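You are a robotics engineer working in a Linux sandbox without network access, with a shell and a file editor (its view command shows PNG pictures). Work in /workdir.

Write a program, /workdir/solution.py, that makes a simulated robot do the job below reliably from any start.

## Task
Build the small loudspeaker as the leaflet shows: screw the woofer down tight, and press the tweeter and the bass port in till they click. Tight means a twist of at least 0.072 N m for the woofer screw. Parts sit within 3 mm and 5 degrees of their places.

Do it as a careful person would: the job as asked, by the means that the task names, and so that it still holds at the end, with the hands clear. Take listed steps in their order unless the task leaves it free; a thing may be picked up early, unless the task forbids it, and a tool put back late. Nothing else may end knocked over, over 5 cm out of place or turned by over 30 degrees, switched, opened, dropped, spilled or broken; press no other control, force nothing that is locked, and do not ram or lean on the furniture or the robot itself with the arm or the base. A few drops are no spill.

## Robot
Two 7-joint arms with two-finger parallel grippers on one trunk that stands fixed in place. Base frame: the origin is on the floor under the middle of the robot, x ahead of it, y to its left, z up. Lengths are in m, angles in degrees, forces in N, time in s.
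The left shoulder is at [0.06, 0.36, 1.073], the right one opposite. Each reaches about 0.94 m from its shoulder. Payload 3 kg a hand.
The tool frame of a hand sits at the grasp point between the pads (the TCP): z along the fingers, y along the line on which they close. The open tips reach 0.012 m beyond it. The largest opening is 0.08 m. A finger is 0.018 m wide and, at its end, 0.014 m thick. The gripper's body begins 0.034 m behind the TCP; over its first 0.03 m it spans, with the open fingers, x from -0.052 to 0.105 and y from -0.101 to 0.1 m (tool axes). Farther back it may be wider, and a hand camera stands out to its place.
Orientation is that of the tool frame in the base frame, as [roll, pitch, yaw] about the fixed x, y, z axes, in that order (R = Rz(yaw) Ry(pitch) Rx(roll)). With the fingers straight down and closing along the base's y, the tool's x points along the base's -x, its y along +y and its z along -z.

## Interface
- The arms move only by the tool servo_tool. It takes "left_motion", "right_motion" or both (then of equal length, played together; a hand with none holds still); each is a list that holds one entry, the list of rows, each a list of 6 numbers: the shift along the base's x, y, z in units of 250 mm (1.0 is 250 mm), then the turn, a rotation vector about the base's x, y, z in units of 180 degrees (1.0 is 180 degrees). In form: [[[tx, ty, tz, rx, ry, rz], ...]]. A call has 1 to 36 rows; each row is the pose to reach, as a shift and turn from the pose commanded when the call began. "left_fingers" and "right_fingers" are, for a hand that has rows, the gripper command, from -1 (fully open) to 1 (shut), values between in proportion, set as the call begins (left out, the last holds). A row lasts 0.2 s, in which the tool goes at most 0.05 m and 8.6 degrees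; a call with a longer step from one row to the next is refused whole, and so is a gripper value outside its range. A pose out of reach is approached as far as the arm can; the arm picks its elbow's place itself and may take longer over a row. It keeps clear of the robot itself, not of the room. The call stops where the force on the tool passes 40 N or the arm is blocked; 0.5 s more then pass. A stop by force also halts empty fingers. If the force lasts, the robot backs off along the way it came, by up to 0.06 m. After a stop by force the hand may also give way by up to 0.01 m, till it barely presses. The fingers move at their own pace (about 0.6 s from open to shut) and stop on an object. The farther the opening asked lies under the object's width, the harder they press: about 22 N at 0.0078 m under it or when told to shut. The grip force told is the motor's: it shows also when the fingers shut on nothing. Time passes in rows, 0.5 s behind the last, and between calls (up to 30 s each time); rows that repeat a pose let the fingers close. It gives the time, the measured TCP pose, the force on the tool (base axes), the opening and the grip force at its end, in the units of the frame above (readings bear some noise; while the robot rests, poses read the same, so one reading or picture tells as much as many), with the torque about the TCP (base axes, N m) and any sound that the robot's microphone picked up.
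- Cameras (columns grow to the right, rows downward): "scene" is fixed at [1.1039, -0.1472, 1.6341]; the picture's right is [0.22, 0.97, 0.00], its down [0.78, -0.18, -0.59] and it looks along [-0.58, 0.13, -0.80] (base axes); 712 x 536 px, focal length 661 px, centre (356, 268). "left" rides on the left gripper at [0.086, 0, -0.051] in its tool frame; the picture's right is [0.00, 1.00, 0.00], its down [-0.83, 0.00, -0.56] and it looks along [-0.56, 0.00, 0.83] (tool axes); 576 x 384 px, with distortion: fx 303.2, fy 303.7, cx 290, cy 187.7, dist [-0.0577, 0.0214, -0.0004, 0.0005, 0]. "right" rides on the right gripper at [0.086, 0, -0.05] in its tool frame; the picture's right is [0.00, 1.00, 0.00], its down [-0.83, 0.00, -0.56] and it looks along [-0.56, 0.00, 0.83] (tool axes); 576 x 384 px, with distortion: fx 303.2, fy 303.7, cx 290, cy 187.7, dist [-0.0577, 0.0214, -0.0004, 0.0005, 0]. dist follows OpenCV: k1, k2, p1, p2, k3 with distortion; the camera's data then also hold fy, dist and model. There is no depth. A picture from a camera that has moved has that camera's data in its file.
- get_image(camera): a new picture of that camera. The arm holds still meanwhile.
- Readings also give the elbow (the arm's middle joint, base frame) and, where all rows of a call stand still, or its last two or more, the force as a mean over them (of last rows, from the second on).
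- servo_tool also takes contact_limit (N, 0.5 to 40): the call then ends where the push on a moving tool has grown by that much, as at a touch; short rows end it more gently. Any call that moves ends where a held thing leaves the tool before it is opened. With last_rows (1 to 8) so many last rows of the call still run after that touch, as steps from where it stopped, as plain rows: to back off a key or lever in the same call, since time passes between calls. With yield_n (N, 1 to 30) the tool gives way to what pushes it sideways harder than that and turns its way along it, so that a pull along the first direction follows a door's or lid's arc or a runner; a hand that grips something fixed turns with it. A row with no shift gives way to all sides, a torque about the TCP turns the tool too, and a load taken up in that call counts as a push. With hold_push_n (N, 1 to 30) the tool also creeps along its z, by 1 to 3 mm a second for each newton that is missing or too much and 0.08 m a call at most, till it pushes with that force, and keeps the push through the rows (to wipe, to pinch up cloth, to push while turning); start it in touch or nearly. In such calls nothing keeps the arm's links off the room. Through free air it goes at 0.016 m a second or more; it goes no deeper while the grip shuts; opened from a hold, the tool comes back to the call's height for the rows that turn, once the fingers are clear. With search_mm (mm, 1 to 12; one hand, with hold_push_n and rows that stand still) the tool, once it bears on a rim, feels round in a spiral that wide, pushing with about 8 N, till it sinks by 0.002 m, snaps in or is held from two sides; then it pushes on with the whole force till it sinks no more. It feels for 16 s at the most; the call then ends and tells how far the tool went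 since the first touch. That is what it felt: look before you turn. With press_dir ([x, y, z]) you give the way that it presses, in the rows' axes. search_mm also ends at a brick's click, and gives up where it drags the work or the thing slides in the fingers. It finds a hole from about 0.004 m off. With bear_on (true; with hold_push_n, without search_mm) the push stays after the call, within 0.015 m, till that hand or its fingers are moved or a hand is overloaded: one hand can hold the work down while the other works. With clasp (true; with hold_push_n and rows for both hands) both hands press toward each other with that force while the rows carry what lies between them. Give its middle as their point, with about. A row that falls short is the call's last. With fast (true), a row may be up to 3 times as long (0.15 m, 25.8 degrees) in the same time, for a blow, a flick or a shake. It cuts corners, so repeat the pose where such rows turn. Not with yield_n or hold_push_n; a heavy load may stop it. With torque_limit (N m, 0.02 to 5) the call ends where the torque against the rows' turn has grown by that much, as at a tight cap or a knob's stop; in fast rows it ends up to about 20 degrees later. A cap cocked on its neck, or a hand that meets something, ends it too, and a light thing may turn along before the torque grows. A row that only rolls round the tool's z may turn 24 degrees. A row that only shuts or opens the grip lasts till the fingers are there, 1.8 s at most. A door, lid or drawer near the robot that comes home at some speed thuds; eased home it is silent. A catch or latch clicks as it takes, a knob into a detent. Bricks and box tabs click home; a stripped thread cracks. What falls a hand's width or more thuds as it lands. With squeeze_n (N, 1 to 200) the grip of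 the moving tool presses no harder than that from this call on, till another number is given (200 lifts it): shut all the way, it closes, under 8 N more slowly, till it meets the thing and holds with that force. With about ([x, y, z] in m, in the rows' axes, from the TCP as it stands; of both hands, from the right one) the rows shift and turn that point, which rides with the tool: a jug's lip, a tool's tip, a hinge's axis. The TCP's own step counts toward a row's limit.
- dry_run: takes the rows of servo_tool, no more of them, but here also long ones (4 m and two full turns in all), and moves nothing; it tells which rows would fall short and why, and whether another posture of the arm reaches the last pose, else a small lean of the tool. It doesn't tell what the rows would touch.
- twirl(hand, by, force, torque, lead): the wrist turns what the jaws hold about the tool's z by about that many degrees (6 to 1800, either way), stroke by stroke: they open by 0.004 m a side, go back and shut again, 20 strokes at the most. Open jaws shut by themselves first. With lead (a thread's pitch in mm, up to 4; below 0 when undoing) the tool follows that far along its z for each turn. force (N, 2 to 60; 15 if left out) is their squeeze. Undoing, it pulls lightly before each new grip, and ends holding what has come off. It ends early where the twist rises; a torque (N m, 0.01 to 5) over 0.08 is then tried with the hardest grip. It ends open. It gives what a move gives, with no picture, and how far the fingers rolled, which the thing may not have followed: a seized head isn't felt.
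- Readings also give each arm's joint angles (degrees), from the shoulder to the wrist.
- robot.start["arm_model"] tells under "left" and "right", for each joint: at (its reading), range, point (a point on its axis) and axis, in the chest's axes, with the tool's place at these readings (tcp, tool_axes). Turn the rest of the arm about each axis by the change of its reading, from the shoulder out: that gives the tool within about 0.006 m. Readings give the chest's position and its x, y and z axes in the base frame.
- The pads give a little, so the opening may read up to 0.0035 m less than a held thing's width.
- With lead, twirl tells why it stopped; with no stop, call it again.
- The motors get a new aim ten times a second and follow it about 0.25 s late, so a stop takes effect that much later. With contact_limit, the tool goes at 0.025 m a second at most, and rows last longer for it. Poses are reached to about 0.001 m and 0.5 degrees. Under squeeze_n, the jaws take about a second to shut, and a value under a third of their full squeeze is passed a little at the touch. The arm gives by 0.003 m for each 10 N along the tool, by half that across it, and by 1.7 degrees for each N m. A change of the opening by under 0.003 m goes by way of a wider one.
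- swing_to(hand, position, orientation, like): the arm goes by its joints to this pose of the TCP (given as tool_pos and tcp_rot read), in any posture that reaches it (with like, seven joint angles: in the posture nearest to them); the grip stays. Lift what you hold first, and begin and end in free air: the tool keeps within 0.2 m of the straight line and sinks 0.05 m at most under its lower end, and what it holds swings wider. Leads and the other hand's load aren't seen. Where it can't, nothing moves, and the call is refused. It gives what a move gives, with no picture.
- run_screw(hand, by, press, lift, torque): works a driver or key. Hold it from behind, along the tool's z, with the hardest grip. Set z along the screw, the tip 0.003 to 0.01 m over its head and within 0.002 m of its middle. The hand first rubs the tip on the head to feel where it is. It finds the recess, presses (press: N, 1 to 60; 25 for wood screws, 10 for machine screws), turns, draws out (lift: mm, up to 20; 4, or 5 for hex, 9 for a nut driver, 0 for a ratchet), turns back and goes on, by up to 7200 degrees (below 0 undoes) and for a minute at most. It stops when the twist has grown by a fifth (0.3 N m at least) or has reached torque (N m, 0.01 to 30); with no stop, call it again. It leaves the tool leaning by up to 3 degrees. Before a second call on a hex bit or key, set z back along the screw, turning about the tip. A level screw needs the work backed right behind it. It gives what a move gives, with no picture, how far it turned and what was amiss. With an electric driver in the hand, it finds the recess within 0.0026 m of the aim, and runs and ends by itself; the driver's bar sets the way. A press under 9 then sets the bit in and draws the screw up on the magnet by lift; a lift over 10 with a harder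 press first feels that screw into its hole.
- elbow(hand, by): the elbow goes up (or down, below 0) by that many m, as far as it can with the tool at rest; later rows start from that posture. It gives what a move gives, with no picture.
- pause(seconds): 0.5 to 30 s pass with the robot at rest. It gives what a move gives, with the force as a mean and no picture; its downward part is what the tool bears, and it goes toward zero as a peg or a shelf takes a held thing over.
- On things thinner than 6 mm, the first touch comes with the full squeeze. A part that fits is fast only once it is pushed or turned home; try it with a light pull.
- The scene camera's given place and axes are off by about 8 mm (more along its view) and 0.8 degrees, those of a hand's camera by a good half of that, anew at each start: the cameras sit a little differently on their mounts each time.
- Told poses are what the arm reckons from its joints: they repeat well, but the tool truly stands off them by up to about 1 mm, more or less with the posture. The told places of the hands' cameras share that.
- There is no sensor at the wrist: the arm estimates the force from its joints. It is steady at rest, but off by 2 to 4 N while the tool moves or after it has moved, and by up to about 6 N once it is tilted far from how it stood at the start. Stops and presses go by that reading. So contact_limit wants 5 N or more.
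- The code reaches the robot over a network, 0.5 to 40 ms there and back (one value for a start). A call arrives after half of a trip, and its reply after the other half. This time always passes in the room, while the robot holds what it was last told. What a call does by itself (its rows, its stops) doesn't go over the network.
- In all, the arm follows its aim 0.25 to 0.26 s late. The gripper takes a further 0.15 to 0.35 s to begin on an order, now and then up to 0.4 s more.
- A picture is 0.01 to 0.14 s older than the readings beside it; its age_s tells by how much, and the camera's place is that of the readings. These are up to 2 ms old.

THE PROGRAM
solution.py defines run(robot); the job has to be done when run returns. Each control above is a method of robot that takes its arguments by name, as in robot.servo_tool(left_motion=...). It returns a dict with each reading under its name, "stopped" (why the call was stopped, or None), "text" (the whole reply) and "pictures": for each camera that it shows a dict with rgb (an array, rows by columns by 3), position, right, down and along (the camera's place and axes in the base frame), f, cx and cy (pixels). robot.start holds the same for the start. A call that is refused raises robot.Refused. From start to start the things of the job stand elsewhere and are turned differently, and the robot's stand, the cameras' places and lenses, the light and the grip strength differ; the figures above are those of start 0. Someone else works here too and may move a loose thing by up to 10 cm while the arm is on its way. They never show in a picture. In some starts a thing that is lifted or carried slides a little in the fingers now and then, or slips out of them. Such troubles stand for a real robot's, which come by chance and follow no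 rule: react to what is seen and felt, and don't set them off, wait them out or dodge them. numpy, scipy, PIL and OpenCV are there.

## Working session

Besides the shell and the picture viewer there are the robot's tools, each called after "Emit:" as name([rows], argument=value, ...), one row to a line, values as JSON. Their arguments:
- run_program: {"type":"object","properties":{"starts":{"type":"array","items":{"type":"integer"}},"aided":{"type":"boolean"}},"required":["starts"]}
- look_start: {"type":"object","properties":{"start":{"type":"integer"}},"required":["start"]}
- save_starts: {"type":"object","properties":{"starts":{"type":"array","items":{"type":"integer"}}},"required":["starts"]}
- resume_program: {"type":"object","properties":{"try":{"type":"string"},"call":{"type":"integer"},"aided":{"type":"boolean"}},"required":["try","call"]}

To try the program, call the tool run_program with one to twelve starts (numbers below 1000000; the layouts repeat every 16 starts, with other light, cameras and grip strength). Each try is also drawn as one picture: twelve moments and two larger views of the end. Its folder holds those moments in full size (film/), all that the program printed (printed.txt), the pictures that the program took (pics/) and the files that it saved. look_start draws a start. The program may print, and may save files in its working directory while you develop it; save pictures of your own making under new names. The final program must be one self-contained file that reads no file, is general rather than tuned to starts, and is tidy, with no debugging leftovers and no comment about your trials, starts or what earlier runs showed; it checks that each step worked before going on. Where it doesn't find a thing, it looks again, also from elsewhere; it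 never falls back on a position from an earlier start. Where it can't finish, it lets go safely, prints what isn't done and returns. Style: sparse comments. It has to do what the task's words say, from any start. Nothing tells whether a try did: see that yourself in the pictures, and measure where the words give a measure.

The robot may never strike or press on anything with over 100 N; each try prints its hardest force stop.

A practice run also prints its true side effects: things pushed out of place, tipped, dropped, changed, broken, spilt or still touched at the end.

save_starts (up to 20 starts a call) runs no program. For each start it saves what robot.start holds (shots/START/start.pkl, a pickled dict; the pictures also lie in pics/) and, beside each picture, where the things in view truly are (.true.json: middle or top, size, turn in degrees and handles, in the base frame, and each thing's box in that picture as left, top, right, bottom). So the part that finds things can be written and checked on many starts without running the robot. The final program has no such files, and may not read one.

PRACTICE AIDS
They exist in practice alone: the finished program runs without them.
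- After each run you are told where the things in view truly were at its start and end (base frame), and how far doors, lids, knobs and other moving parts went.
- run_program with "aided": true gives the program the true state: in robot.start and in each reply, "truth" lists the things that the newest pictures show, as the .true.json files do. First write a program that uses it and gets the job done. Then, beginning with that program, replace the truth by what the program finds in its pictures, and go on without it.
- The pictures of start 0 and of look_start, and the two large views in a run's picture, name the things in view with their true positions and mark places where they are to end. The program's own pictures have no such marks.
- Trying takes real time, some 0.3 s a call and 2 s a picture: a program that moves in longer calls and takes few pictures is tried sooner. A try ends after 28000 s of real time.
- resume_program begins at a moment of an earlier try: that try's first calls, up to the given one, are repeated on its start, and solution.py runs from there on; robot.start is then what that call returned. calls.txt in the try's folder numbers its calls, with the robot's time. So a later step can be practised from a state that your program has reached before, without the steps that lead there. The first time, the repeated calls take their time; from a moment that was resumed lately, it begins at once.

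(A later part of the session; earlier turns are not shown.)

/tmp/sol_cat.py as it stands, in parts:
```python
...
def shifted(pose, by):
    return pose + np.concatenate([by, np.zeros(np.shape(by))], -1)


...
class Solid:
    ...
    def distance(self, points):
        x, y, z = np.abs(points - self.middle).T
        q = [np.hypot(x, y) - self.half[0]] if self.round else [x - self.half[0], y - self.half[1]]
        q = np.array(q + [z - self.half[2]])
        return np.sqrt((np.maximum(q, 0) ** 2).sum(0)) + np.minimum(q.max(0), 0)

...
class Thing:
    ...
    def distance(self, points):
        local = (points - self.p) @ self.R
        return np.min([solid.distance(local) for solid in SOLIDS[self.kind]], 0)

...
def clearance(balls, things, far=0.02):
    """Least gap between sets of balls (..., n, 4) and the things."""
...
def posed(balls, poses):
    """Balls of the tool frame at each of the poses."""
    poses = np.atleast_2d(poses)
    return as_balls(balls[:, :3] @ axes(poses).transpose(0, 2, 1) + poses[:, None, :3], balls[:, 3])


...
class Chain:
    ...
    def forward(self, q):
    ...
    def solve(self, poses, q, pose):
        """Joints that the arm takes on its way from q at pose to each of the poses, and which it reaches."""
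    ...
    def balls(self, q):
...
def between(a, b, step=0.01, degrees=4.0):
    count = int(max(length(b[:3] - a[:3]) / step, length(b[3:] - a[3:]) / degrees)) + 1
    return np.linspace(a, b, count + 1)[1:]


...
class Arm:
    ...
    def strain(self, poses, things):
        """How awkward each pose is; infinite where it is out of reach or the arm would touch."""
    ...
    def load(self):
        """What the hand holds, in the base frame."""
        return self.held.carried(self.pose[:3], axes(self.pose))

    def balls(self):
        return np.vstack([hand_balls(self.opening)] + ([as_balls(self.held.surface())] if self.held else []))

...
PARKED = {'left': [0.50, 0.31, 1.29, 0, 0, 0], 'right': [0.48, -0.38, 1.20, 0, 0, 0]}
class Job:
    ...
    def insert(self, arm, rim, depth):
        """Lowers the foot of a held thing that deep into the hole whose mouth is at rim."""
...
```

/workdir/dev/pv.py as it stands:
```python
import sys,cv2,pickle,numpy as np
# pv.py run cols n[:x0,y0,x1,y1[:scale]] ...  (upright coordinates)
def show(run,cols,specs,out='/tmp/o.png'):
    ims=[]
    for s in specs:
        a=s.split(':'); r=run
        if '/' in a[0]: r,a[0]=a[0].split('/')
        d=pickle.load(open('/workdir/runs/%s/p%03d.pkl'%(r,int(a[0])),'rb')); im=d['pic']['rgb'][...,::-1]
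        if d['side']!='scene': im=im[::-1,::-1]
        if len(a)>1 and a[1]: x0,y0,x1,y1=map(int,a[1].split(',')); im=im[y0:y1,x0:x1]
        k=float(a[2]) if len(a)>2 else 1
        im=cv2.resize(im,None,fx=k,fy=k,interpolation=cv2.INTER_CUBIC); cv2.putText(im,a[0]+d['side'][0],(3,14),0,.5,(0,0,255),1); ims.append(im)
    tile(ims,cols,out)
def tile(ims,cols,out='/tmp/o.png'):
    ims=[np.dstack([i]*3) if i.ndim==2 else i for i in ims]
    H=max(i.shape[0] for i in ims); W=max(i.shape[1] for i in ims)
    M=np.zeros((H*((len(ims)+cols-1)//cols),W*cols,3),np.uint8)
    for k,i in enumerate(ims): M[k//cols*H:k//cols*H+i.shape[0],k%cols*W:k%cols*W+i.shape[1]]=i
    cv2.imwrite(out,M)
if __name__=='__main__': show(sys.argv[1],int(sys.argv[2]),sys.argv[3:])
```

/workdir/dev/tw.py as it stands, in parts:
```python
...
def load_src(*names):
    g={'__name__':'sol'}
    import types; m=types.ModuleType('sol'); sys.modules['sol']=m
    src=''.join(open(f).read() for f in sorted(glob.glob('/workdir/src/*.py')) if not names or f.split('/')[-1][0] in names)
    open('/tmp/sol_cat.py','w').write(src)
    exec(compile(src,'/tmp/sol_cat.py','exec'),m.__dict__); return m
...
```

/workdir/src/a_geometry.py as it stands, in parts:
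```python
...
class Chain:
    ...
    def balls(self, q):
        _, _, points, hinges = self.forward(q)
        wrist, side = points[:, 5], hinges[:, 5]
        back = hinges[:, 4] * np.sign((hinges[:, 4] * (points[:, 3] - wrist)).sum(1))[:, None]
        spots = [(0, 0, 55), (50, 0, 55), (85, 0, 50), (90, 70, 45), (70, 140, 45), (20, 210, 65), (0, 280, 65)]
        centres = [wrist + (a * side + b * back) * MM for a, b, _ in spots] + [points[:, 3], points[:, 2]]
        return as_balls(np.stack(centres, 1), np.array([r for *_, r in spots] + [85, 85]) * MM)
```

```bash
cd /workdir && sed -n '88,108p' runs/034_start5/log.txt | cut -c1-260; echo; sed -n '205,220p' runs/034_start7/log.txt | cut -c1-220; echo; grep -n "set_screw" runs/034_start8/log.txt | sed -n '42,100p' | cut -c1-200
```

```text
88 t124.1 l feel<insert<set_screw<set_screws [0.5262, 0.1248, 0.8578] [-171.9, -25.0, 158.2] w0.0078 F[0.0, 1.4, 0.7] q[9, 28, 16, 113, 2, 65, 3] ['stopped in row 6 (left hand): the force on the tool changed by as much as was asked; the commanded pose now li']
89 t125.5 l feel<insert<set_screw<set_screws [0.5263, 0.1248, 0.8578] [-171.9, -25.0, 158.2] w0.0078 F[0.5, 1.2, 0.4] q[9, 28, 16, 113, 2, 65, 3] ['stopped in row 4 (left hand): the force on the tool changed by as much as was asked; the commanded pose now li']
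90 t126.2 l rise<insert<set_screw<set_screws [0.5253, 0.1252, 0.8698] [-171.9, -25.0, 158.2] w0.0078 F[-1.0, 0.8, 0.0] q[8, 26, 16, 113, 2, 66, 3] 
91 t127.1 l sink<insert<set_screw<set_screws [0.5276, 0.1264, 0.8671] [-171.9, -25.0, 158.2] w0.0078 F[-2.2, 0.2, 1.1] q[8, 27, 16, 113, 2, 66, 3] 
92 t127.8 l sink<insert<set_screw<set_screws [0.5275, 0.1265, 0.8635] [-171.9, -25.0, 158.2] w0.0078 F[-1.9, 1.1, 1.4] q[8, 27, 16, 113, 2, 66, 3] 
93 t128.5 l sink<insert<set_screw<set_screws [0.5275, 0.1264, 0.86] [-171.9, -25.0, 158.2] w0.0078 F[-2.0, 1.6, 1.3] q[8, 27, 16, 113, 2, 65, 3] 
94 t130.4 l feel<insert<set_screw<set_screws [0.5276, 0.1264, 0.8523] [-171.9, -25.0, 158.2] w0.0078 F[-1.2, 1.1, 1.6] q[9, 28, 16, 113, 2, 64, 3] 
95 t131.1 l feel<insert<set_screw<set_screws [0.5277, 0.1265, 0.8495] [-171.9, -25.0, 158.2] w0.0078 F[-1.0, 0.0, 0.4] q[9, 28, 16, 113, 2, 64, 3] 
96 t133.0 l fingers<release<set_screw<set_screws [0.5278, 0.1265, 0.8495] [-171.9, -25.0, 158.2] w0.0188 F[-0.9, -0.4, 0.1] q[9, 28, 16, 113, 2, 64, 3] 
97 t134.3 l rise<release<set_screw<set_screws [0.5275, 0.1264, 0.8793] [-171.9, -25.0, 158.2] w0.0188 F[-0.2, 0.6, 0.8] q[8, 25, 16, 113, 3, 68, 3] 
98 pic 24 left screw_height<set_screw<set_screws
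99 t138.7 l move<go<travel<take<set_screw<set_screws [0.5273, 0.1264, 0.9932] [-171.9, -24.9, 158.3] w0.0188 F[-0.6, 0.6, 0.0] q[7, 16, 17, 108, 5, 81, 3] 
100 t144.5 l move<go<travel<take<set_screw<set_screws [0.7904, 0.1681, 0.9576] [164.2, 15.0, 17.0] w0.0188 F[-0.5, 0.3, 0.4] q[-10, 55, 35, 59, -7, 76, -146] 
101 t146.2 l move<go<travel<take<set_screw<set_screws [0.7897, 0.1677, 0.7833] [163.8, 14.7, 16.8] w0.0188 F[-1.4, 0.0, 1.2] q[-8, 69, 32, 60, -10, 62, -150] 
102 pic 25 left locate<take<set_screw<set_screws
103 t147.8 l feel<<genexpr><take<set_screw<set_screws [0.7975, 0.1687, 0.7825] [163.0, 13.9, 17.2] w0.0188 F[0.8, 0.7, -0.5] q[-8, 70, 32, 58, -10, 61, -150] ['stopped in row 6 (left hand): the arm was blocked (forearm on something outside); the commanded pose
104 t149.6 l feel<<genexpr><take<set_screw<set_screws [0.8038, 0.1678, 0.7776] [162.3, 12.9, 17.3] w0.0188 F[0.2, 0.3, -0.5] q[-7, 72, 32, 56, -10, 61, -150] ['stopped in row 6 (left hand): the arm was blocked (forearm on something outside); the commanded pose
105 t151.1 l feel<<genexpr><take<set_screw<set_screws [0.8116, 0.1667, 0.7789] [161.5, 11.8, 17.5] w0.0188 F[-0.6, -0.7, 0.8] q[-7, 72, 32, 55, -10, 60, -150] ['stopped in row 5 (left hand): the arm was blocked (forearm on something outside); the commanded pos
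106 pic 26 scene 

205 t397.3 l drive<drive_screws [0.5924, 0.0051, 1.0216] [179.7, 0.7, -29.9] w0.0422 F[-0.7, 0.9, 3.6] q[56, 20, -25, 101, 10, 62, -182] 
206 t398.9 l drive<drive_screws [0.5924, 0.0051, 1.0224] [179.7, 0.6, -29.4] w0.0422 F[0.1, 0.0, -1.5] q[56, 20, -25, 101, 10, 62, -182] ['stopped in row 6 (left hand): the force on the tool changed by as much as was ask
207 t399.9 l rise<drive<drive_screws [0.5928, 0.0052, 1.0496] [179.7, 0.6, -29.4] w0.0422 F[-0.2, -0.1, -3.4] q[55, 19, -24, 98, 9, 65, -181] 
208 t404.4 l move<go<travel<drive_screws [0.7183, 0.2007, 1.0037] [-179.9, 0.3, 96.2] w0.0422 F[0.8, -1.7, -3.2] q[50, 34, -45, 91, 26, 66, -85] 
209 pic 44 left locate<locate_held<aim<drive_screws
210 t405.3 l sink<insert<drive_screws [0.7194, 0.202, 0.9992] [-179.9, 0.3, 96.1] w0.0422 F[0.0, -1.2, -2.6] q[49, 34, -45, 92, 26, 65, -86] 
211 t406.2 l sink<insert<drive_screws [0.7196, 0.2018, 0.9942] [-179.9, 0.2, 96.1] w0.0422 F[0.5, -0.4, -2.3] q[49, 34, -44, 92, 26, 64, -86] 
212 t407.1 l sink<insert<drive_screws [0.7192, 0.2011, 0.9895] [-179.9, 0.3, 96.1] w0.0422 F[0.0, 0.4, -2.3] q[49, 35, -44, 92, 26, 64, -86] 
213 t409.0 l feel<insert<drive_screws [0.7189, 0.2011, 0.9822] [-179.9, 0.2, 96.1] w0.0422 F[-0.3, 0.0, -3.1] q[49, 35, -44, 93, 27, 63, -86] 
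214 t413.6 l feel<insert<drive_screws [0.7193, 0.2007, 0.9235] [-179.9, 0.2, 96.1] w0.042 F[-0.2, -0.1, -0.8] q[48, 40, -42, 95, 31, 58, -88] 
215 t415.5 l fingers<release<drive_screws [0.7193, 0.2009, 0.9229] [-179.9, 0.2, 96.6] w0.053 F[-0.2, 0.5, -0.4] q[48, 40, -42, 95, 31, 58, -88] 
216 t416.8 l rise<release<drive_screws [0.7191, 0.2012, 0.953] [-179.9, 0.2, 96.6] w0.053 F[0.1, -0.8, -1.3] q[48, 37, -43, 94, 28, 60, -86] 
217 pic 45 scene 

101:101 t144.4 r fingers<take<set_screw<set_screws [0.5139, 0.1148, 0.7531] [-171.8, 19.8, 143.0] w0.0078 F[-1.4, 0.6, -1.8] q[62, 51, -13, 92, -13, 47, 100] 
102:102 pic 30 right take<set_screw<set_screws
103:103 t146.4 r move<go<travel<set_screw<set_screws [0.5132, 0.1144, 0.8725] [-171.7, 19.8, 143.0] w0.0078 F[-0.6, 1.7, -3.1] q[63, 38, -14, 95, -14, 57, 98] 
104:104 t148.4 r move<go<travel<set_screw<set_screws [0.5296, 0.0121, 0.8701] [-172.1, 20.0, 145.9] w0.0078 F[0.5, 0.3, -1.3] q[59, 28, -17, 114, -19, 45, 93] 
105:105 pic 31 right locate<locate_held<aim<set_screw<set_screws
106:106 t149.3 r sink<insert<set_screw<set_screws [0.5291, 0.0123, 0.8657] [-172.1, 20.0, 145.9] w0.0078 F[-0.5, 1.2, -3.2] q[59, 28, -17, 114, -19, 45, 93] 
107:107 t150.0 r sink<insert<set_screw<set_screws [0.5291, 0.0112, 0.8628] [-172.1, 20.0, 145.9] w0.0078 F[0.1, 1.4, -2.3] q[59, 28, -17, 114, -19, 44, 93] 
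108:108 t150.9 r sink<insert<set_screw<set_screws [0.5292, 0.0123, 0.858] [-172.1, 20.0, 145.9] w0.0078 F[-0.1, 1.0, -1.8] q[59, 29, -17, 114, -19, 44, 93] 
109:109 t152.8 r feel<insert<set_screw<set_screws [0.5291, 0.0127, 0.8498] [-172.1, 20.0, 145.9] w0.0078 F[-1.5, 2.7, -2.0] q[59, 30, -17, 114, -19, 43, 94] 
110:110 t153.5 r feel<insert<set_screw<set_screws [0.5289, 0.0125, 0.8488] [-172.1, 20.0, 145.9] w0.0078 F[-2.1, 2.3, -2.0] q[59, 30, -17, 114, -19, 43, 94] 
111:111 t155.4 r fingers<release<set_screw<set_screws [0.529, 0.0125, 0.8488] [-172.1, 20.0, 145.9] w0.0188 F[-1.9, 2.0, -2.0] q[59, 30, -17, 114, -19, 43, 94] 
112:112 t156.7 r rise<release<set_screw<set_screws [0.5291, 0.0124, 0.8784] [-172.1, 20.0, 145.9] w0.0188 F[-0.1, 0.8, -4.0] q[59, 27, -17, 114, -19, 46, 93] 
113:113 pic 32 right screw_height<set_screw<set_screws
114:114 t160.7 r move<go<travel<take<shift<make_room<set_screws [0.5632, 0.0678, 0.8579] [-179.9, 0.1, 177.0] w0.03 F[-0.1, 0.9, -1.9] q[39, 35, 1, 102, -1, 44, 44] 
115:115 pic 33 right locate<take<shift<make_room<set_screws
116:116 t162.6 r feel<<genexpr><take<shift<make_room<set_screws [0.564, 0.0676, 0.8325] [-179.9, 0.1, 177.1] w0.03 F[-1.1, 3.0, -1.3] q[39, 38, 1, 101, -1, 41, 44] 
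117:117 t163.5 r feel<<genexpr><take<shift<make_room<set_screws [0.5633, 0.0678, 0.8262] [-179.9, 0.0, 177.1] w0.03 F[0.1, 1.4, -2.6] q[39, 38, 1, 101, -1, 41, 44] 
118:118 t165.6 r fingers<take<shift<make_room<set_screws [0.5638, 0.0677, 0.8264] [-179.9, 0.1, 177.0] w0.0199 F[1.2, 1.8, -2.9] q[39, 38, 1, 101, -1, 41, 44] 
119:119 t167.1 r fingers<take<shift<make_room<set_screws [0.5638, 0.0677, 0.8264] [-180.0, 0.1, 177.0] w0.0199 F[0.1, 1.0, -3.0] q[39, 38, 1, 101, -1, 41, 44] 
120:120 pic 34 right take<shift<make_room<set_screws
121:121 t169.6 r move<shift<make_room<set_screws [0.5299, 0.0514, 0.8265] [180.0, 0.1, -171.2] w0.0199 F[1.1, 2.3, -2.7] q[38, 33, 4, 110, -4, 36, 35] 
122:122 t171.5 r fingers<shift<make_room<set_screws [0.5299, 0.0514, 0.8265] [180.0, 0.1, -170.7] w0.03 F[1.0, 0.9, -2.2] q[38, 33, 4, 110, -4, 36, 34] 
123:123 t173.0 r rise<shift<make_room<set_screws [0.5298, 0.051, 0.8664] [180.0, 0.1, -170.7] w0.03 F[1.1, 1.5, -2.9] q[37, 29, 4, 111, -3, 40, 34] 
124:124 pic 35 right locate<shift<make_room<set_screws
125:125 t179.6 r move<go<travel<take<set_screw<set_screws [0.6308, 0.0631, 0.8597] [-172.8, 4.2, -9.8] w0.019 F[-1.3, 2.4, -1.6] q[7, 48, 35, 89, -23, 49, -123] 
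126:126 t181.5 r move<go<travel<take<set_screw<set_screws [0.6426, 0.0645, 0.7829] [-171.7, 5.1, 9.0] w0.019 F[-0.9, 1.4, 0.0] q[8, 60, 35, 80, -27, 51, -142] 
127:127 pic 36 right locate<take<set_screw<set_screws
128:128 t183.2 r feel<<genexpr><take<set_screw<set_screws [0.6427, 0.0641, 0.7601] [-171.7, 5.0, 9.0] w0.019 F[2.5, 1.8, 0.1] q[8, 63, 34, 78, -28, 49, -143] 
129:129 t184.1 r feel<<genexpr><take<set_screw<set_screws [0.6426, 0.0648, 0.7535] [-171.7, 5.0, 9.0] w0.019 F[0.7, 0.9, -0.5] q[9, 64, 34, 78, -28, 49, -143] 
130:130 t185.8 r fingers<take<set_screw<set_screws [0.6427, 0.0648, 0.7535] [-171.7, 5.0, 9.0] w0.0076 F[0.8, 0.4, -0.8] q[9, 64, 34, 78, -28, 49, -143] 
131:131 t187.3 r fingers<take<set_screw<set_screws [0.6427, 0.0648, 0.7535] [-171.7, 5.0, 9.0] w0.0076 F[0.7, 0.8, -1.0] q[9, 64, 34, 78, -28, 49, -143] 
132:132 pic 37 right take<set_screw<set_screws
133:133 t189.2 r move<go<travel<set_screw<set_screws [0.6432, 0.0636, 0.888] [-171.7, 5.1, 9.0] w0.0076 F[0.7, 1.0, -2.0] q[5, 51, 40, 82, -24, 59, -143] 
134:134 t193.8 r move<go<travel<set_screw<set_screws [0.5165, -0.0719, 0.8699] [-171.9, 4.7, -101.7] w0.0076 F[1.1, 2.0, 1.3] q[14, 16, 16, 135, -18, 21, -32] 
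135:135 pic 38 right locate<locate_held<aim<set_screw<set_screws
136:136 t194.7 r sink<insert<set_screw<set_screws [0.5181, -0.0738, 0.8656] [-171.9, 4.7, -101.8] w0.0076 F[0.9, 3.6, 1.0] q[14, 17, 16, 135, -18, 20, -32] 
137:137 t195.4 r sink<insert<set_screw<set_screws [0.5198, -0.0737, 0.8629] [-171.9, 4.7, -101.8] w0.0076 F[0.7, 1.5, 1.3] q[15, 17, 16, 135, -19, 20, -31] 
138:138 t196.3 r sink<insert<set_screw<set_screws [0.5186, -0.073, 0.8588] [-171.9, 5.2, -101.8] w0.0076 F[1.4, 3.0, -0.4] q[15, 18, 16, 135, -19, 19, -31] 
139:139 t198.2 r feel<insert<set_screw<set_screws [0.5183, -0.0735, 0.8509] [-171.9, 5.1, -101.8] w0.0076 F[1.0, 1.0, 0.3] q[15, 19, 15, 135, -20, 18, -30] 
140:140 t199.1 r feel<insert<set_screw<set_screws [0.5184, -0.0736, 0.8475] [-171.9, 5.1, -101.8] w0.0076 F[0.7, -0.2, 1.9] q[16, 19, 14, 135, -20, 18, -30] 
141:141 t200.8 r fingers<release<set_screw<set_screws [0.5185, -0.0728, 0.8476] [-171.9, 5.1, -101.8] w0.0185 F[2.4, 4.4, -0.6] q[16, 19, 14, 135, -20, 18, -30] 
142:142 t202.1 r rise<release<set_screw<set_screws [0.5185, -0.0734, 0.8774] [-171.9, 5.1, -101.8] w0.0185 F[-0.1, 1.3, -2.5] q[14, 15, 17, 136, -17, 22, -33] 
143:143 pic 39 right screw_height<set_screw<set_screws
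```

View /workdir/runs/034_start5/film.png

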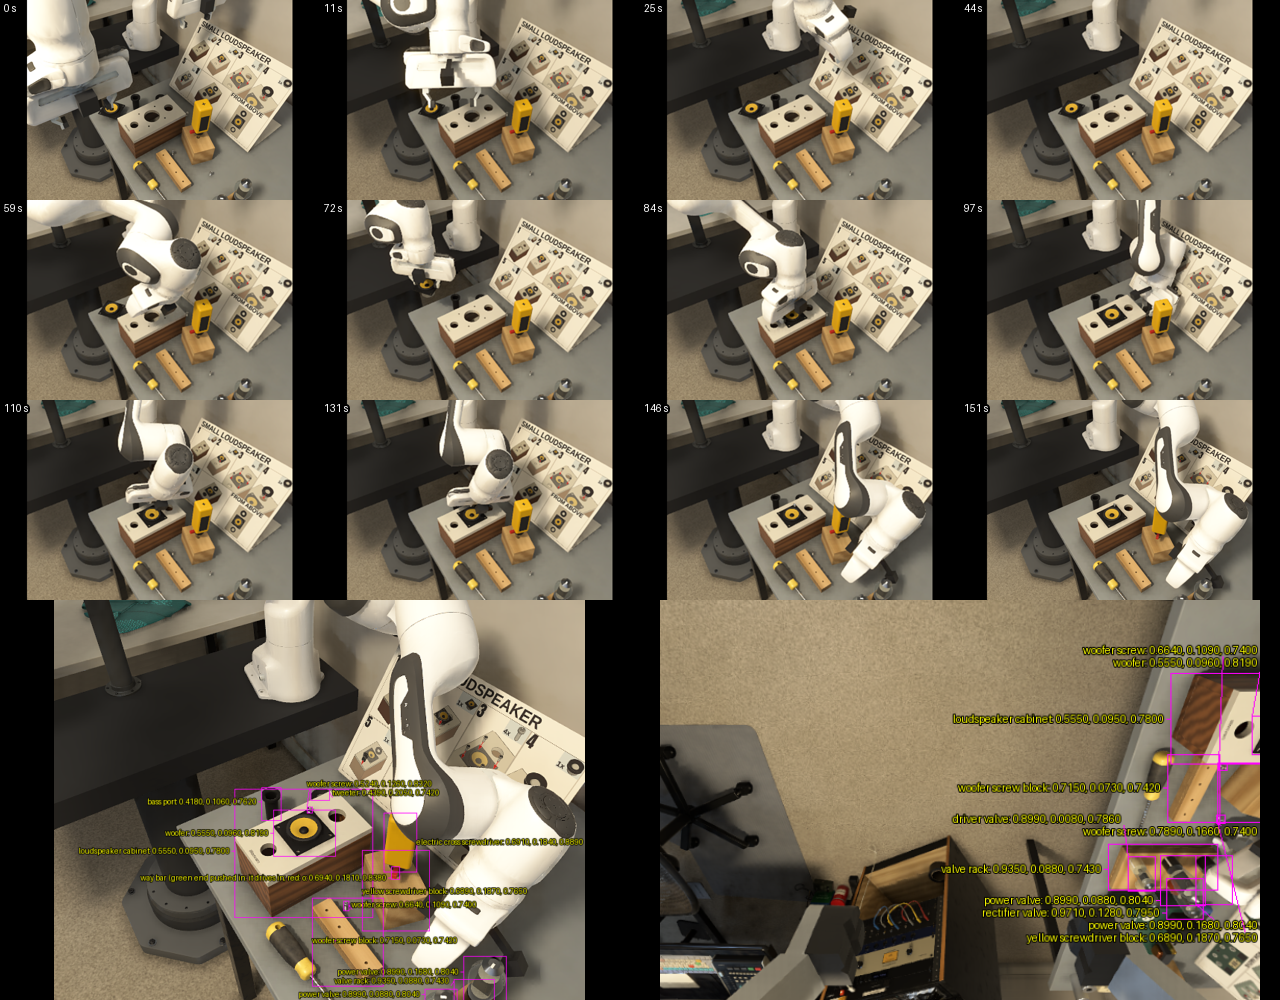

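```bash
cd /workdir && cat > /tmp/a.py <<'E'
import sys; sys.path.insert(0,'dev')
from tw import *; from cam import Cam; import cv2; from pv import tile
S=load_src('a','b','c','e')
st=pickle.load(open('shots/5/start.pkl','rb'))
d=pickle.load(open('runs/034_start5/p026.pkl','rb')); c=Cam(d['pic'])
ch=S.Chain(st['arm_model']['left'],np.array(st['chest position']))
q=np.radians(d['last']['left_joint angles'])[None]
p,R,pts,h=ch.forward(q); print(p,d['last']['left_tool_pos']); print(pts.round(3)); print(h.round(2))
B=ch.balls(q)[0]; print(B.round(3))
T=[S.Thing(*t) for t in d['things']]; drv=[t for t in T if t.kind=='driver'][0]
print((drv.distance(B[:,:3])-B[:,3]).round(3))
for qq in ([-8, 69, 32, 60, -10, 62, -150],[-8, 70, 32, 58, -10, 61, -150]):
    b=ch.balls(np.radians(qq)[None])[0]; print((drv.distance(b[:,:3])-b[:,3]).round(3))
im=cv2.resize(d['pic']['rgb'][...,::-1],None,fx=2,fy=2)
for b in B:
    u=c.px(b[:3])*2; r=b[3]/((b[:3]-c.c)@c.A[2])*661*2
    cv2.circle(im,tuple(map(int,u)),int(r),(0,0,255),1)
cv2.imwrite('/tmp/o.png',im[:,400:])
E
python /tmp/a.py
```

```text
[[0.81133162 0.16672314 0.7781817 ]] [0.8116, 0.1667, 0.7789]
[[[0.06  0.36  1.073]
  [0.06  0.36  1.073]
  [0.359 0.396 1.168]
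  [0.385 0.355 1.101]
  [0.743 0.257 0.972]
  [0.743 0.257 0.972]
  [0.82  0.203 0.871]]]
[[[ 0.    0.   -1.  ]
  [-0.12  0.99  0.  ]
  [-0.95 -0.11 -0.3 ]
  [ 0.06  0.86 -0.5 ]
  [-0.81  0.34  0.49]
  [ 0.16  0.91 -0.37]
  [ 0.09  0.36  0.93]]]
[[0.743 0.257 0.972 0.055]
 [0.751 0.303 0.954 0.055]
 [0.756 0.335 0.941 0.05 ]
 [0.701 0.363 0.973 0.045]
 [0.641 0.368 1.015 0.045]
 [0.577 0.346 1.068 0.065]
 [0.518 0.351 1.109 0.065]
 [0.385 0.355 1.101 0.085]
 [0.359 0.396 1.168 0.085]]
[0.009 0.053 0.09  0.108 0.125 0.135 0.195 0.269 0.338]
[0.009 0.049 0.086 0.109 0.131 0.147 0.208 0.282 0.355]
[0.015 0.055 0.092 0.114 0.134 0.146 0.207 0.279 0.351]
```

View /tmp/o.png

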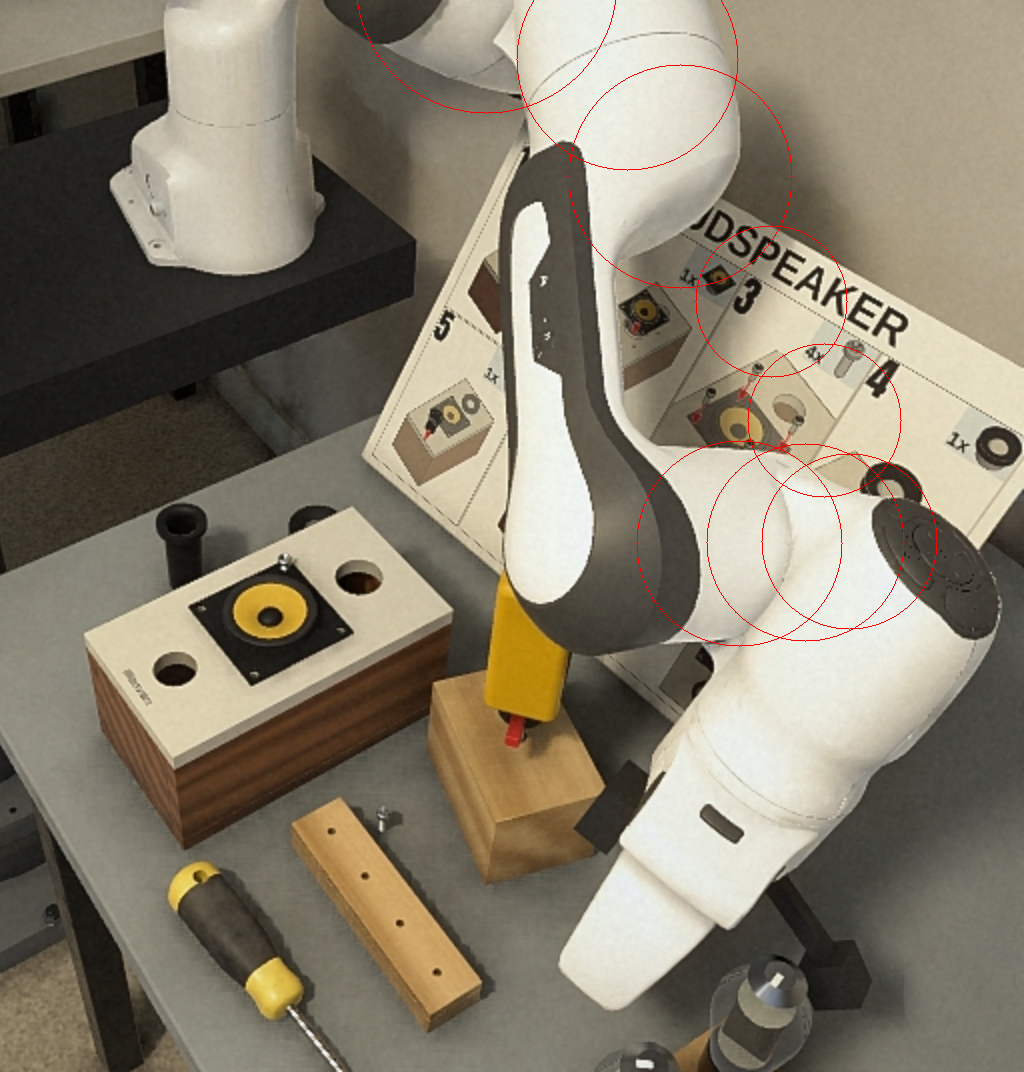

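```bash
cd /workdir && sed -i 's/wrist, side = points\[:, 5\], hinges\[:, 5\]/wrist, side = points[:, 5], -hinges[:, 5]/' src/a_geometry.py && cat > /tmp/a.py <<'E'
import sys; sys.path.insert(0,'dev')
from tw import *; from cam import Cam; import cv2; from pv import tile
S=load_src('a','b','c','e')
ims=[]
for f,n in (('runs/034_start5/p026.pkl',5),('runs/034_start7/p045.pkl',7),(None,3),(None,6)):
    st=pickle.load(open(f'shots/{n}/start.pkl','rb'))
    if f: d=pickle.load(open(f,'rb')); c=Cam(d['pic']); last=d['last']
    else: c=Cam(st['pictures']['scene']); last=st
    im=np.ascontiguousarray(c.rgb[...,::-1])
    for side in('left','right'):
        ch=S.Chain(st['arm_model'][side],np.array(st['chest position']))
        q=np.radians(last[side+'_joint angles'])[None]
        B=ch.balls(q)[0]
        for b in B:
            u=c.px(b[:3]); r=b[3]/((b[:3]-c.c)@c.A[2])*661
            cv2.circle(im,tuple(map(int,u)),int(r),(0,0,255),1)
    ims.append(im)
tile(ims,2)
E
python /tmp/a.py
```

```text
(no output)
```

View /tmp/o.png

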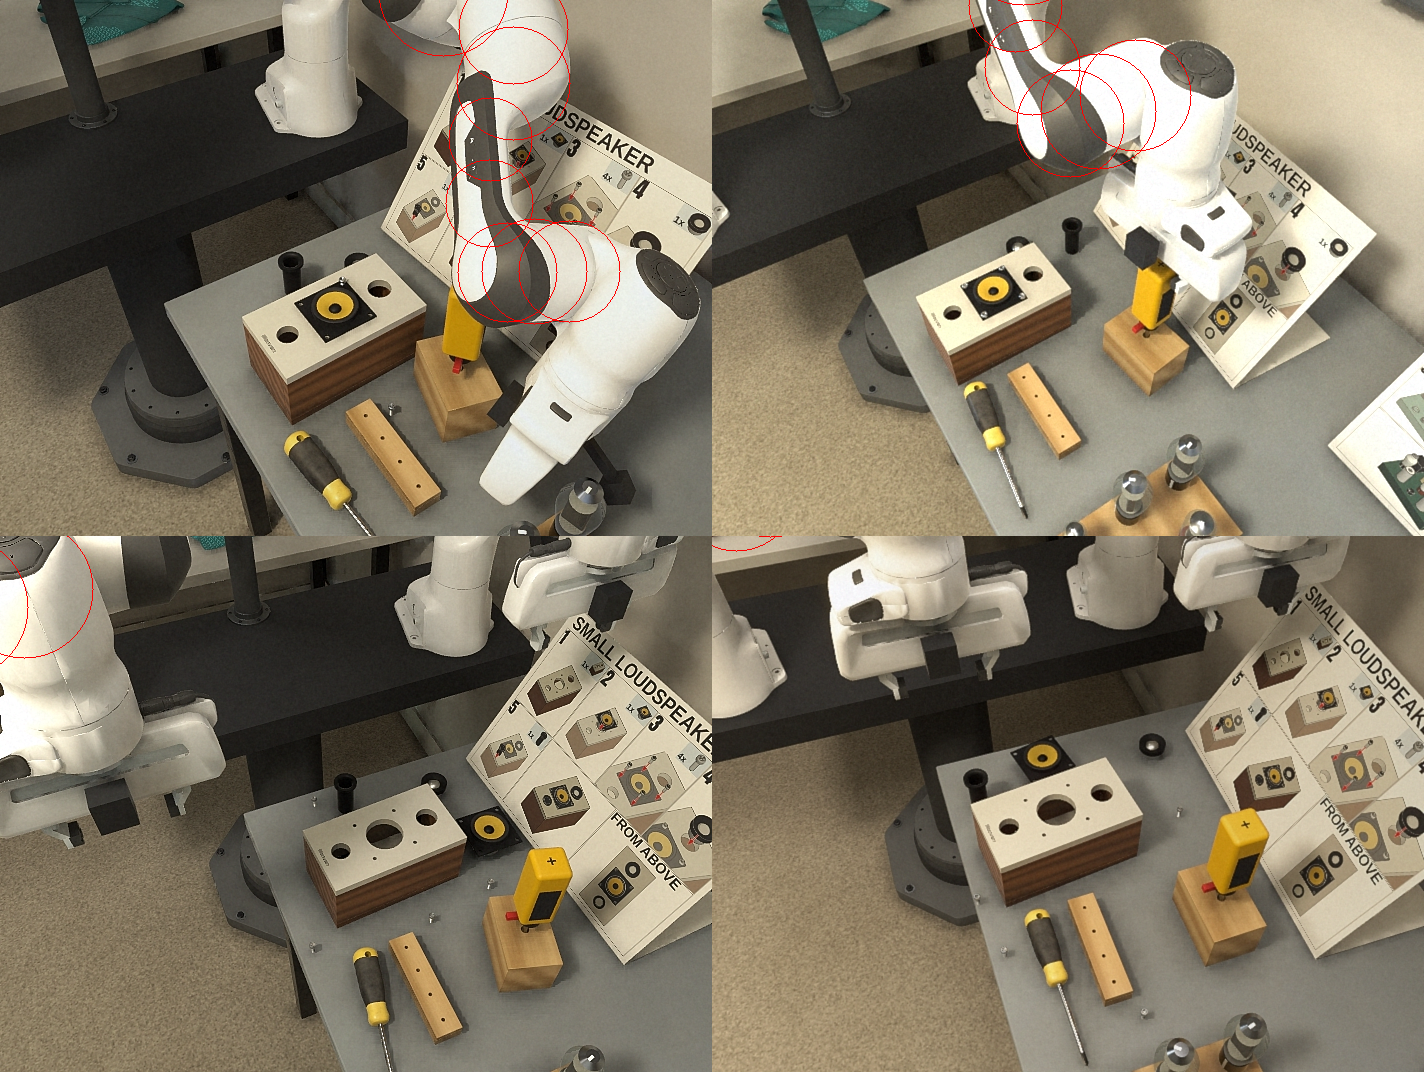

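```bash
cd /workdir && cat > /tmp/a.py <<'E'
import sys; sys.path.insert(0,'dev')
from tw import *
S=load_src('a','b','c','e')
st=pickle.load(open('shots/7/start.pkl','rb'))
for side in('left','right'): print(side,np.round(st['arm_model'][side]['axis'],1).tolist())
d=pickle.load(open('runs/034_start7/p045.pkl','rb'))
class R: start=st
rd={**st,**d['last']}; arm=S.Arm(R,'left',rd); T=[S.Thing(*t) for t in d['things']]
goal=np.array(S.PARKED['left'],float); print(arm.pose)
way=S.between(S.shifted(arm.pose,S.UP*.3),goal)
print(arm.strain(way[::4],T).round(1)); print([(t.kind,t.p.round(2)) for t in T if t.kind in('wall','leaflet')])
q,ok=arm.chain.solve(way[::4],arm.joints,arm.pose); print(np.degrees(q).round(),ok)
for t in T: print(t.kind,S.clearance(arm.chain.balls(q),[t],.05).min().round(3),S.clearance(S.posed(arm.balls(),way),[t],.05).min().round(3))
E
python /tmp/a.py; python dev/pv.py 034_start8 2 37 38 39 38:200,20,400,160:2.8
```

```text
left [[0.0, 0.0, -1.0], [-0.0, 1.0, 0.0], [0.3, 0.0, -1.0], [-0.0, 1.0, 0.0], [-0.9, -0.0, 0.4], [-0.0, 1.0, -0.0], [0.0, 0.0, 1.0]]
right [[0.0, 0.0, 1.0], [-0.2, 1.0, 0.0], [0.1, 0.0, 1.0], [-0.3, 1.0, 0.0], [0.8, 0.2, -0.5], [-0.3, 1.0, 0.0], [-0.0, -0.0, -1.0]]
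[  0.7191   0.2012   0.953  -83.4     -0.2     -0.1   ]
[1.1 1.4 1.6 1.8 1.8 inf inf]
[('wall', array([0.63, 0.54, 0.73])), ('leaflet', array([0.63, 0.29, 0.73]))]
[[ 40.  33. -47.  54.  24. 102. -77.]
 [ 52.  23. -54.  69.  19.  97. -64.]
 [ 63.  14. -60.  80.  12.  93. -49.]
 [ 73.   1. -63.  88.   1.  91. -30.]
 [ 75. -13. -57.  95. -11.  92.  -9.]
 [ 70. -22. -49. 101. -17.  94.   9.]
 [ 64. -29. -42. 106. -19.  96.  24.]] [ True  True  True  True  True  True  True]
cabinet 0.05 0.05
tweeter 0.05 0.05
port 0.05 0.05
block 0.05 0.05
hand driver 0.05 0.05
stand 0.05 0.05
wall -0.041 0.05
leaflet 0.05 0.05
table 0.05 0.05
rack 0.05 0.05
driver 0.05 0.05
```

View /tmp/o.png

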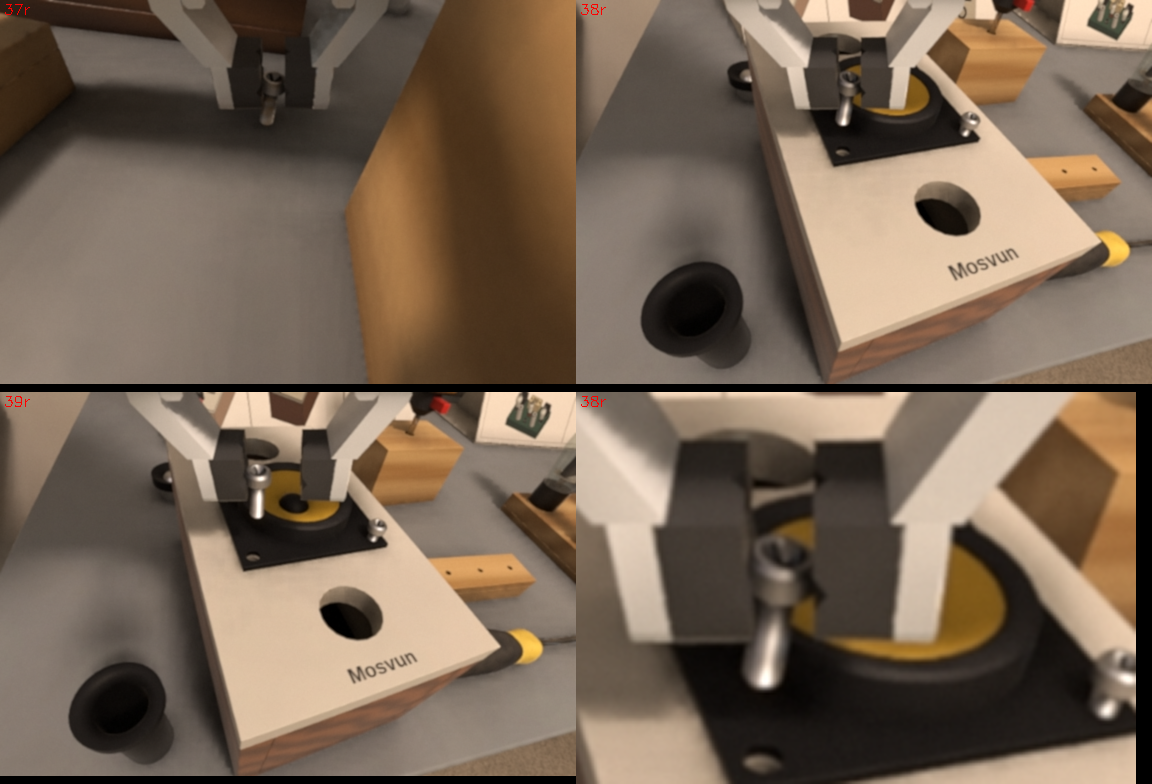

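```bash
cd /workdir && ls runs/034_start5/film | head -20; grep -n " r " runs/034_start5/log.txt | sed -n '8,30p' | cut -c1-170
```

```text
00_0s.png
01_11s.png
02_25s.png
03_44s.png
04_59s.png
05_72s.png
06_84s.png
07_97s.png
08_110s.png
09_131s.png
10_146s.png
11_151s.png
15:15 t19.9 r move<survey [0.48, -0.3802, 1.1994] [-179.9, -0.4, 179.8] w0.08 F[0.9, 1.9, 0.4] q[-3, -25, 0, 125, 0, 80, -3] 
35:35 t50.9 r move<go<travel<calibrate [0.5226, 0.0663, 0.937] [179.6, -23.2, -22.1] w0.08 F[0.0, 0.4, 1.2] q[28, 22, 20, 113, -42, 46, -82] 
36:36 t52.0 r move<go<travel<calibrate [0.5245, 0.1, 0.9168] [-180.0, -25.0, -10.1] w0.08 F[0.2, 1.0, 0.9] q[29, 26, 20, 111, -49, 40, -86] 
38:38 t55.3 r move<go<travel<calibrate [0.5553, 0.0775, 0.9201] [-179.5, 5.0, -90.1] w0.08 F[0.6, 1.7, -0.6] q[22, 29, 20, 104, -9, 45, -44] 
40:40 t59.0 r move<go<travel<calibrate [0.5858, 0.0948, 0.9165] [179.7, -25.0, -179.7] w0.08 F[-0.8, 0.5, 0.5] q[32, 50, 8, 63, 9, 86, 35] 
42:42 t61.3 r move<go<travel<calibrate [0.548, 0.1012, 0.9208] [180.0, 0.1, 139.9] w0.08 F[0.8, 0.5, 0.8] q[47, 31, -4, 98, 2, 51, 82] 
44:44 t63.7 r move<go<travel<take<fit [0.3997, 0.0144, 0.8105] [-179.8, 0.1, 135.8] w0.076 F[0.4, 0.5, 2.1] q[52, 21, -3, 136, 3, 23, 90] 
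46:46 t65.6 r feel<<genexpr><take<fit [0.3994, 0.0136, 0.7867] [-179.8, 0.1, 135.8] w0.076 F[1.2, 2.4, 1.3] q[51, 25, -3, 135, 3, 20, 90] 
47:47 t66.5 r feel<<genexpr><take<fit [0.4004, 0.0144, 0.78] [-179.8, 0.1, 135.8] w0.076 F[1.8, 1.0, 2.0] q[51, 26, -3, 134, 3, 20, 90] 
48:48 t68.6 r fingers<take<fit [0.4003, 0.0145, 0.78] [-179.9, 0.2, 135.8] w0.0568 F[1.9, 1.1, 2.0] q[51, 26, -3, 135, 3, 20, 90] 
49:49 t70.1 r fingers<take<fit [0.4003, 0.0145, 0.78] [-179.9, 0.2, 135.8] w0.0568 F[1.8, 1.1, 1.9] q[51, 26, -3, 135, 3, 20, 90] 
51:51 t72.1 r move<go<travel<fit [0.4006, 0.0135, 0.9005] [-179.9, 0.1, 135.8] w0.0568 F[0.5, 1.2, -3.5] q[52, 9, -4, 136, 1, 36, 91] 
52:52 t74.8 r move<go<travel<fit [0.5547, 0.0962, 0.8951] [180.0, 0.1, -169.3] w0.0568 F[0.4, 1.0, -0.6] q[40, 33, 3, 98, -2, 49, 33] 
54:54 t75.7 r sink<insert<fit [0.5553, 0.0943, 0.8904] [180.0, 0.1, -169.3] w0.0568 F[-0.1, 0.9, -0.4] q[40, 33, 3, 98, -2, 48, 33] 
55:55 t76.6 r sink<insert<fit [0.5551, 0.0942, 0.8864] [-179.9, 0.1, -169.3] w0.0568 F[0.1, 0.4, -0.6] q[40, 34, 3, 98, -2, 48, 33] 
56:56 t77.5 r sink<insert<fit [0.5545, 0.0957, 0.882] [-179.9, 0.1, -169.3] w0.0568 F[0.3, 0.9, -1.3] q[40, 34, 3, 98, -2, 47, 33] 
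57:57 t79.4 r feel<insert<fit [0.5549, 0.096, 0.8743] [180.0, 0.1, -169.3] w0.0568 F[0.9, 1.1, 0.6] q[40, 35, 3, 98, -2, 47, 33] 
58:58 t81.9 r feel<insert<fit [0.555, 0.096, 0.846] [180.0, 0.1, -169.3] w0.0568 F[0.1, 1.3, 1.2] q[41, 38, 2, 98, -1, 44, 33] 
59:59 t83.6 r fingers<release<fit [0.5548, 0.0961, 0.8455] [180.0, 0.1, -169.0] w0.0679 F[-0.3, 1.8, 3.1] q[41, 38, 2, 98, -1, 44, 32] 
60:60 t84.9 r rise<release<fit [0.5547, 0.0958, 0.8748] [180.0, 0.2, -169.0] w0.0679 F[0.8, 1.1, -1.4] q[41, 35, 2, 98, -1, 46, 32] 
61:61 t90.7 r move<go<park<travel<take<set_screw<set_screws [0.4796, -0.3805, 1.2002] [-180.0, -0.1, -179.8] w0.0679 F[1.4, 2.4, 0.0] q[19, -27, -18, 125, -8, 80, 4] 
62:62 t92.0 r straighten<park<travel<take<set_screw<set_screws [0.4798, -0.3809, 1.2] [179.8, 0.0, -179.6] w0.0679 F[0.2, 0.9, 0.9] q[-1, -25, -2, 126, -1, 80, -3] 
```

```bash
cd /workdir && cat > /tmp/a.py <<'E'
import sys; sys.path.insert(0,'dev')
from tw import *; from cam import Cam; import cv2; from pv import tile
S=load_src('a','b','c','e')
ims=[]
st=pickle.load(open(f'shots/5/start.pkl','rb')); c=Cam(st['pictures']['scene'])
for f,q in (('04_59s',[32, 50, 8, 63, 9, 86, 35]),('06_84s',[41, 38, 2, 98, -1, 44, 32])):
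    im=cv2.imread(f'runs/034_start5/film/{f}.png'); k=im.shape[1]/712
    ch=S.Chain(st['arm_model']['right'],np.array(st['chest position']))
    for b in ch.balls(np.radians(q)[None])[0]:
        u=c.px(b[:3])*k; r=b[3]/((b[:3]-c.c)@c.A[2])*661*k
        cv2.circle(im,tuple(map(int,u)),int(r),(0,0,255),1)
    ims.append(im)
tile(ims,2)
E
python /tmp/a.py
```

```text
(no output)
```

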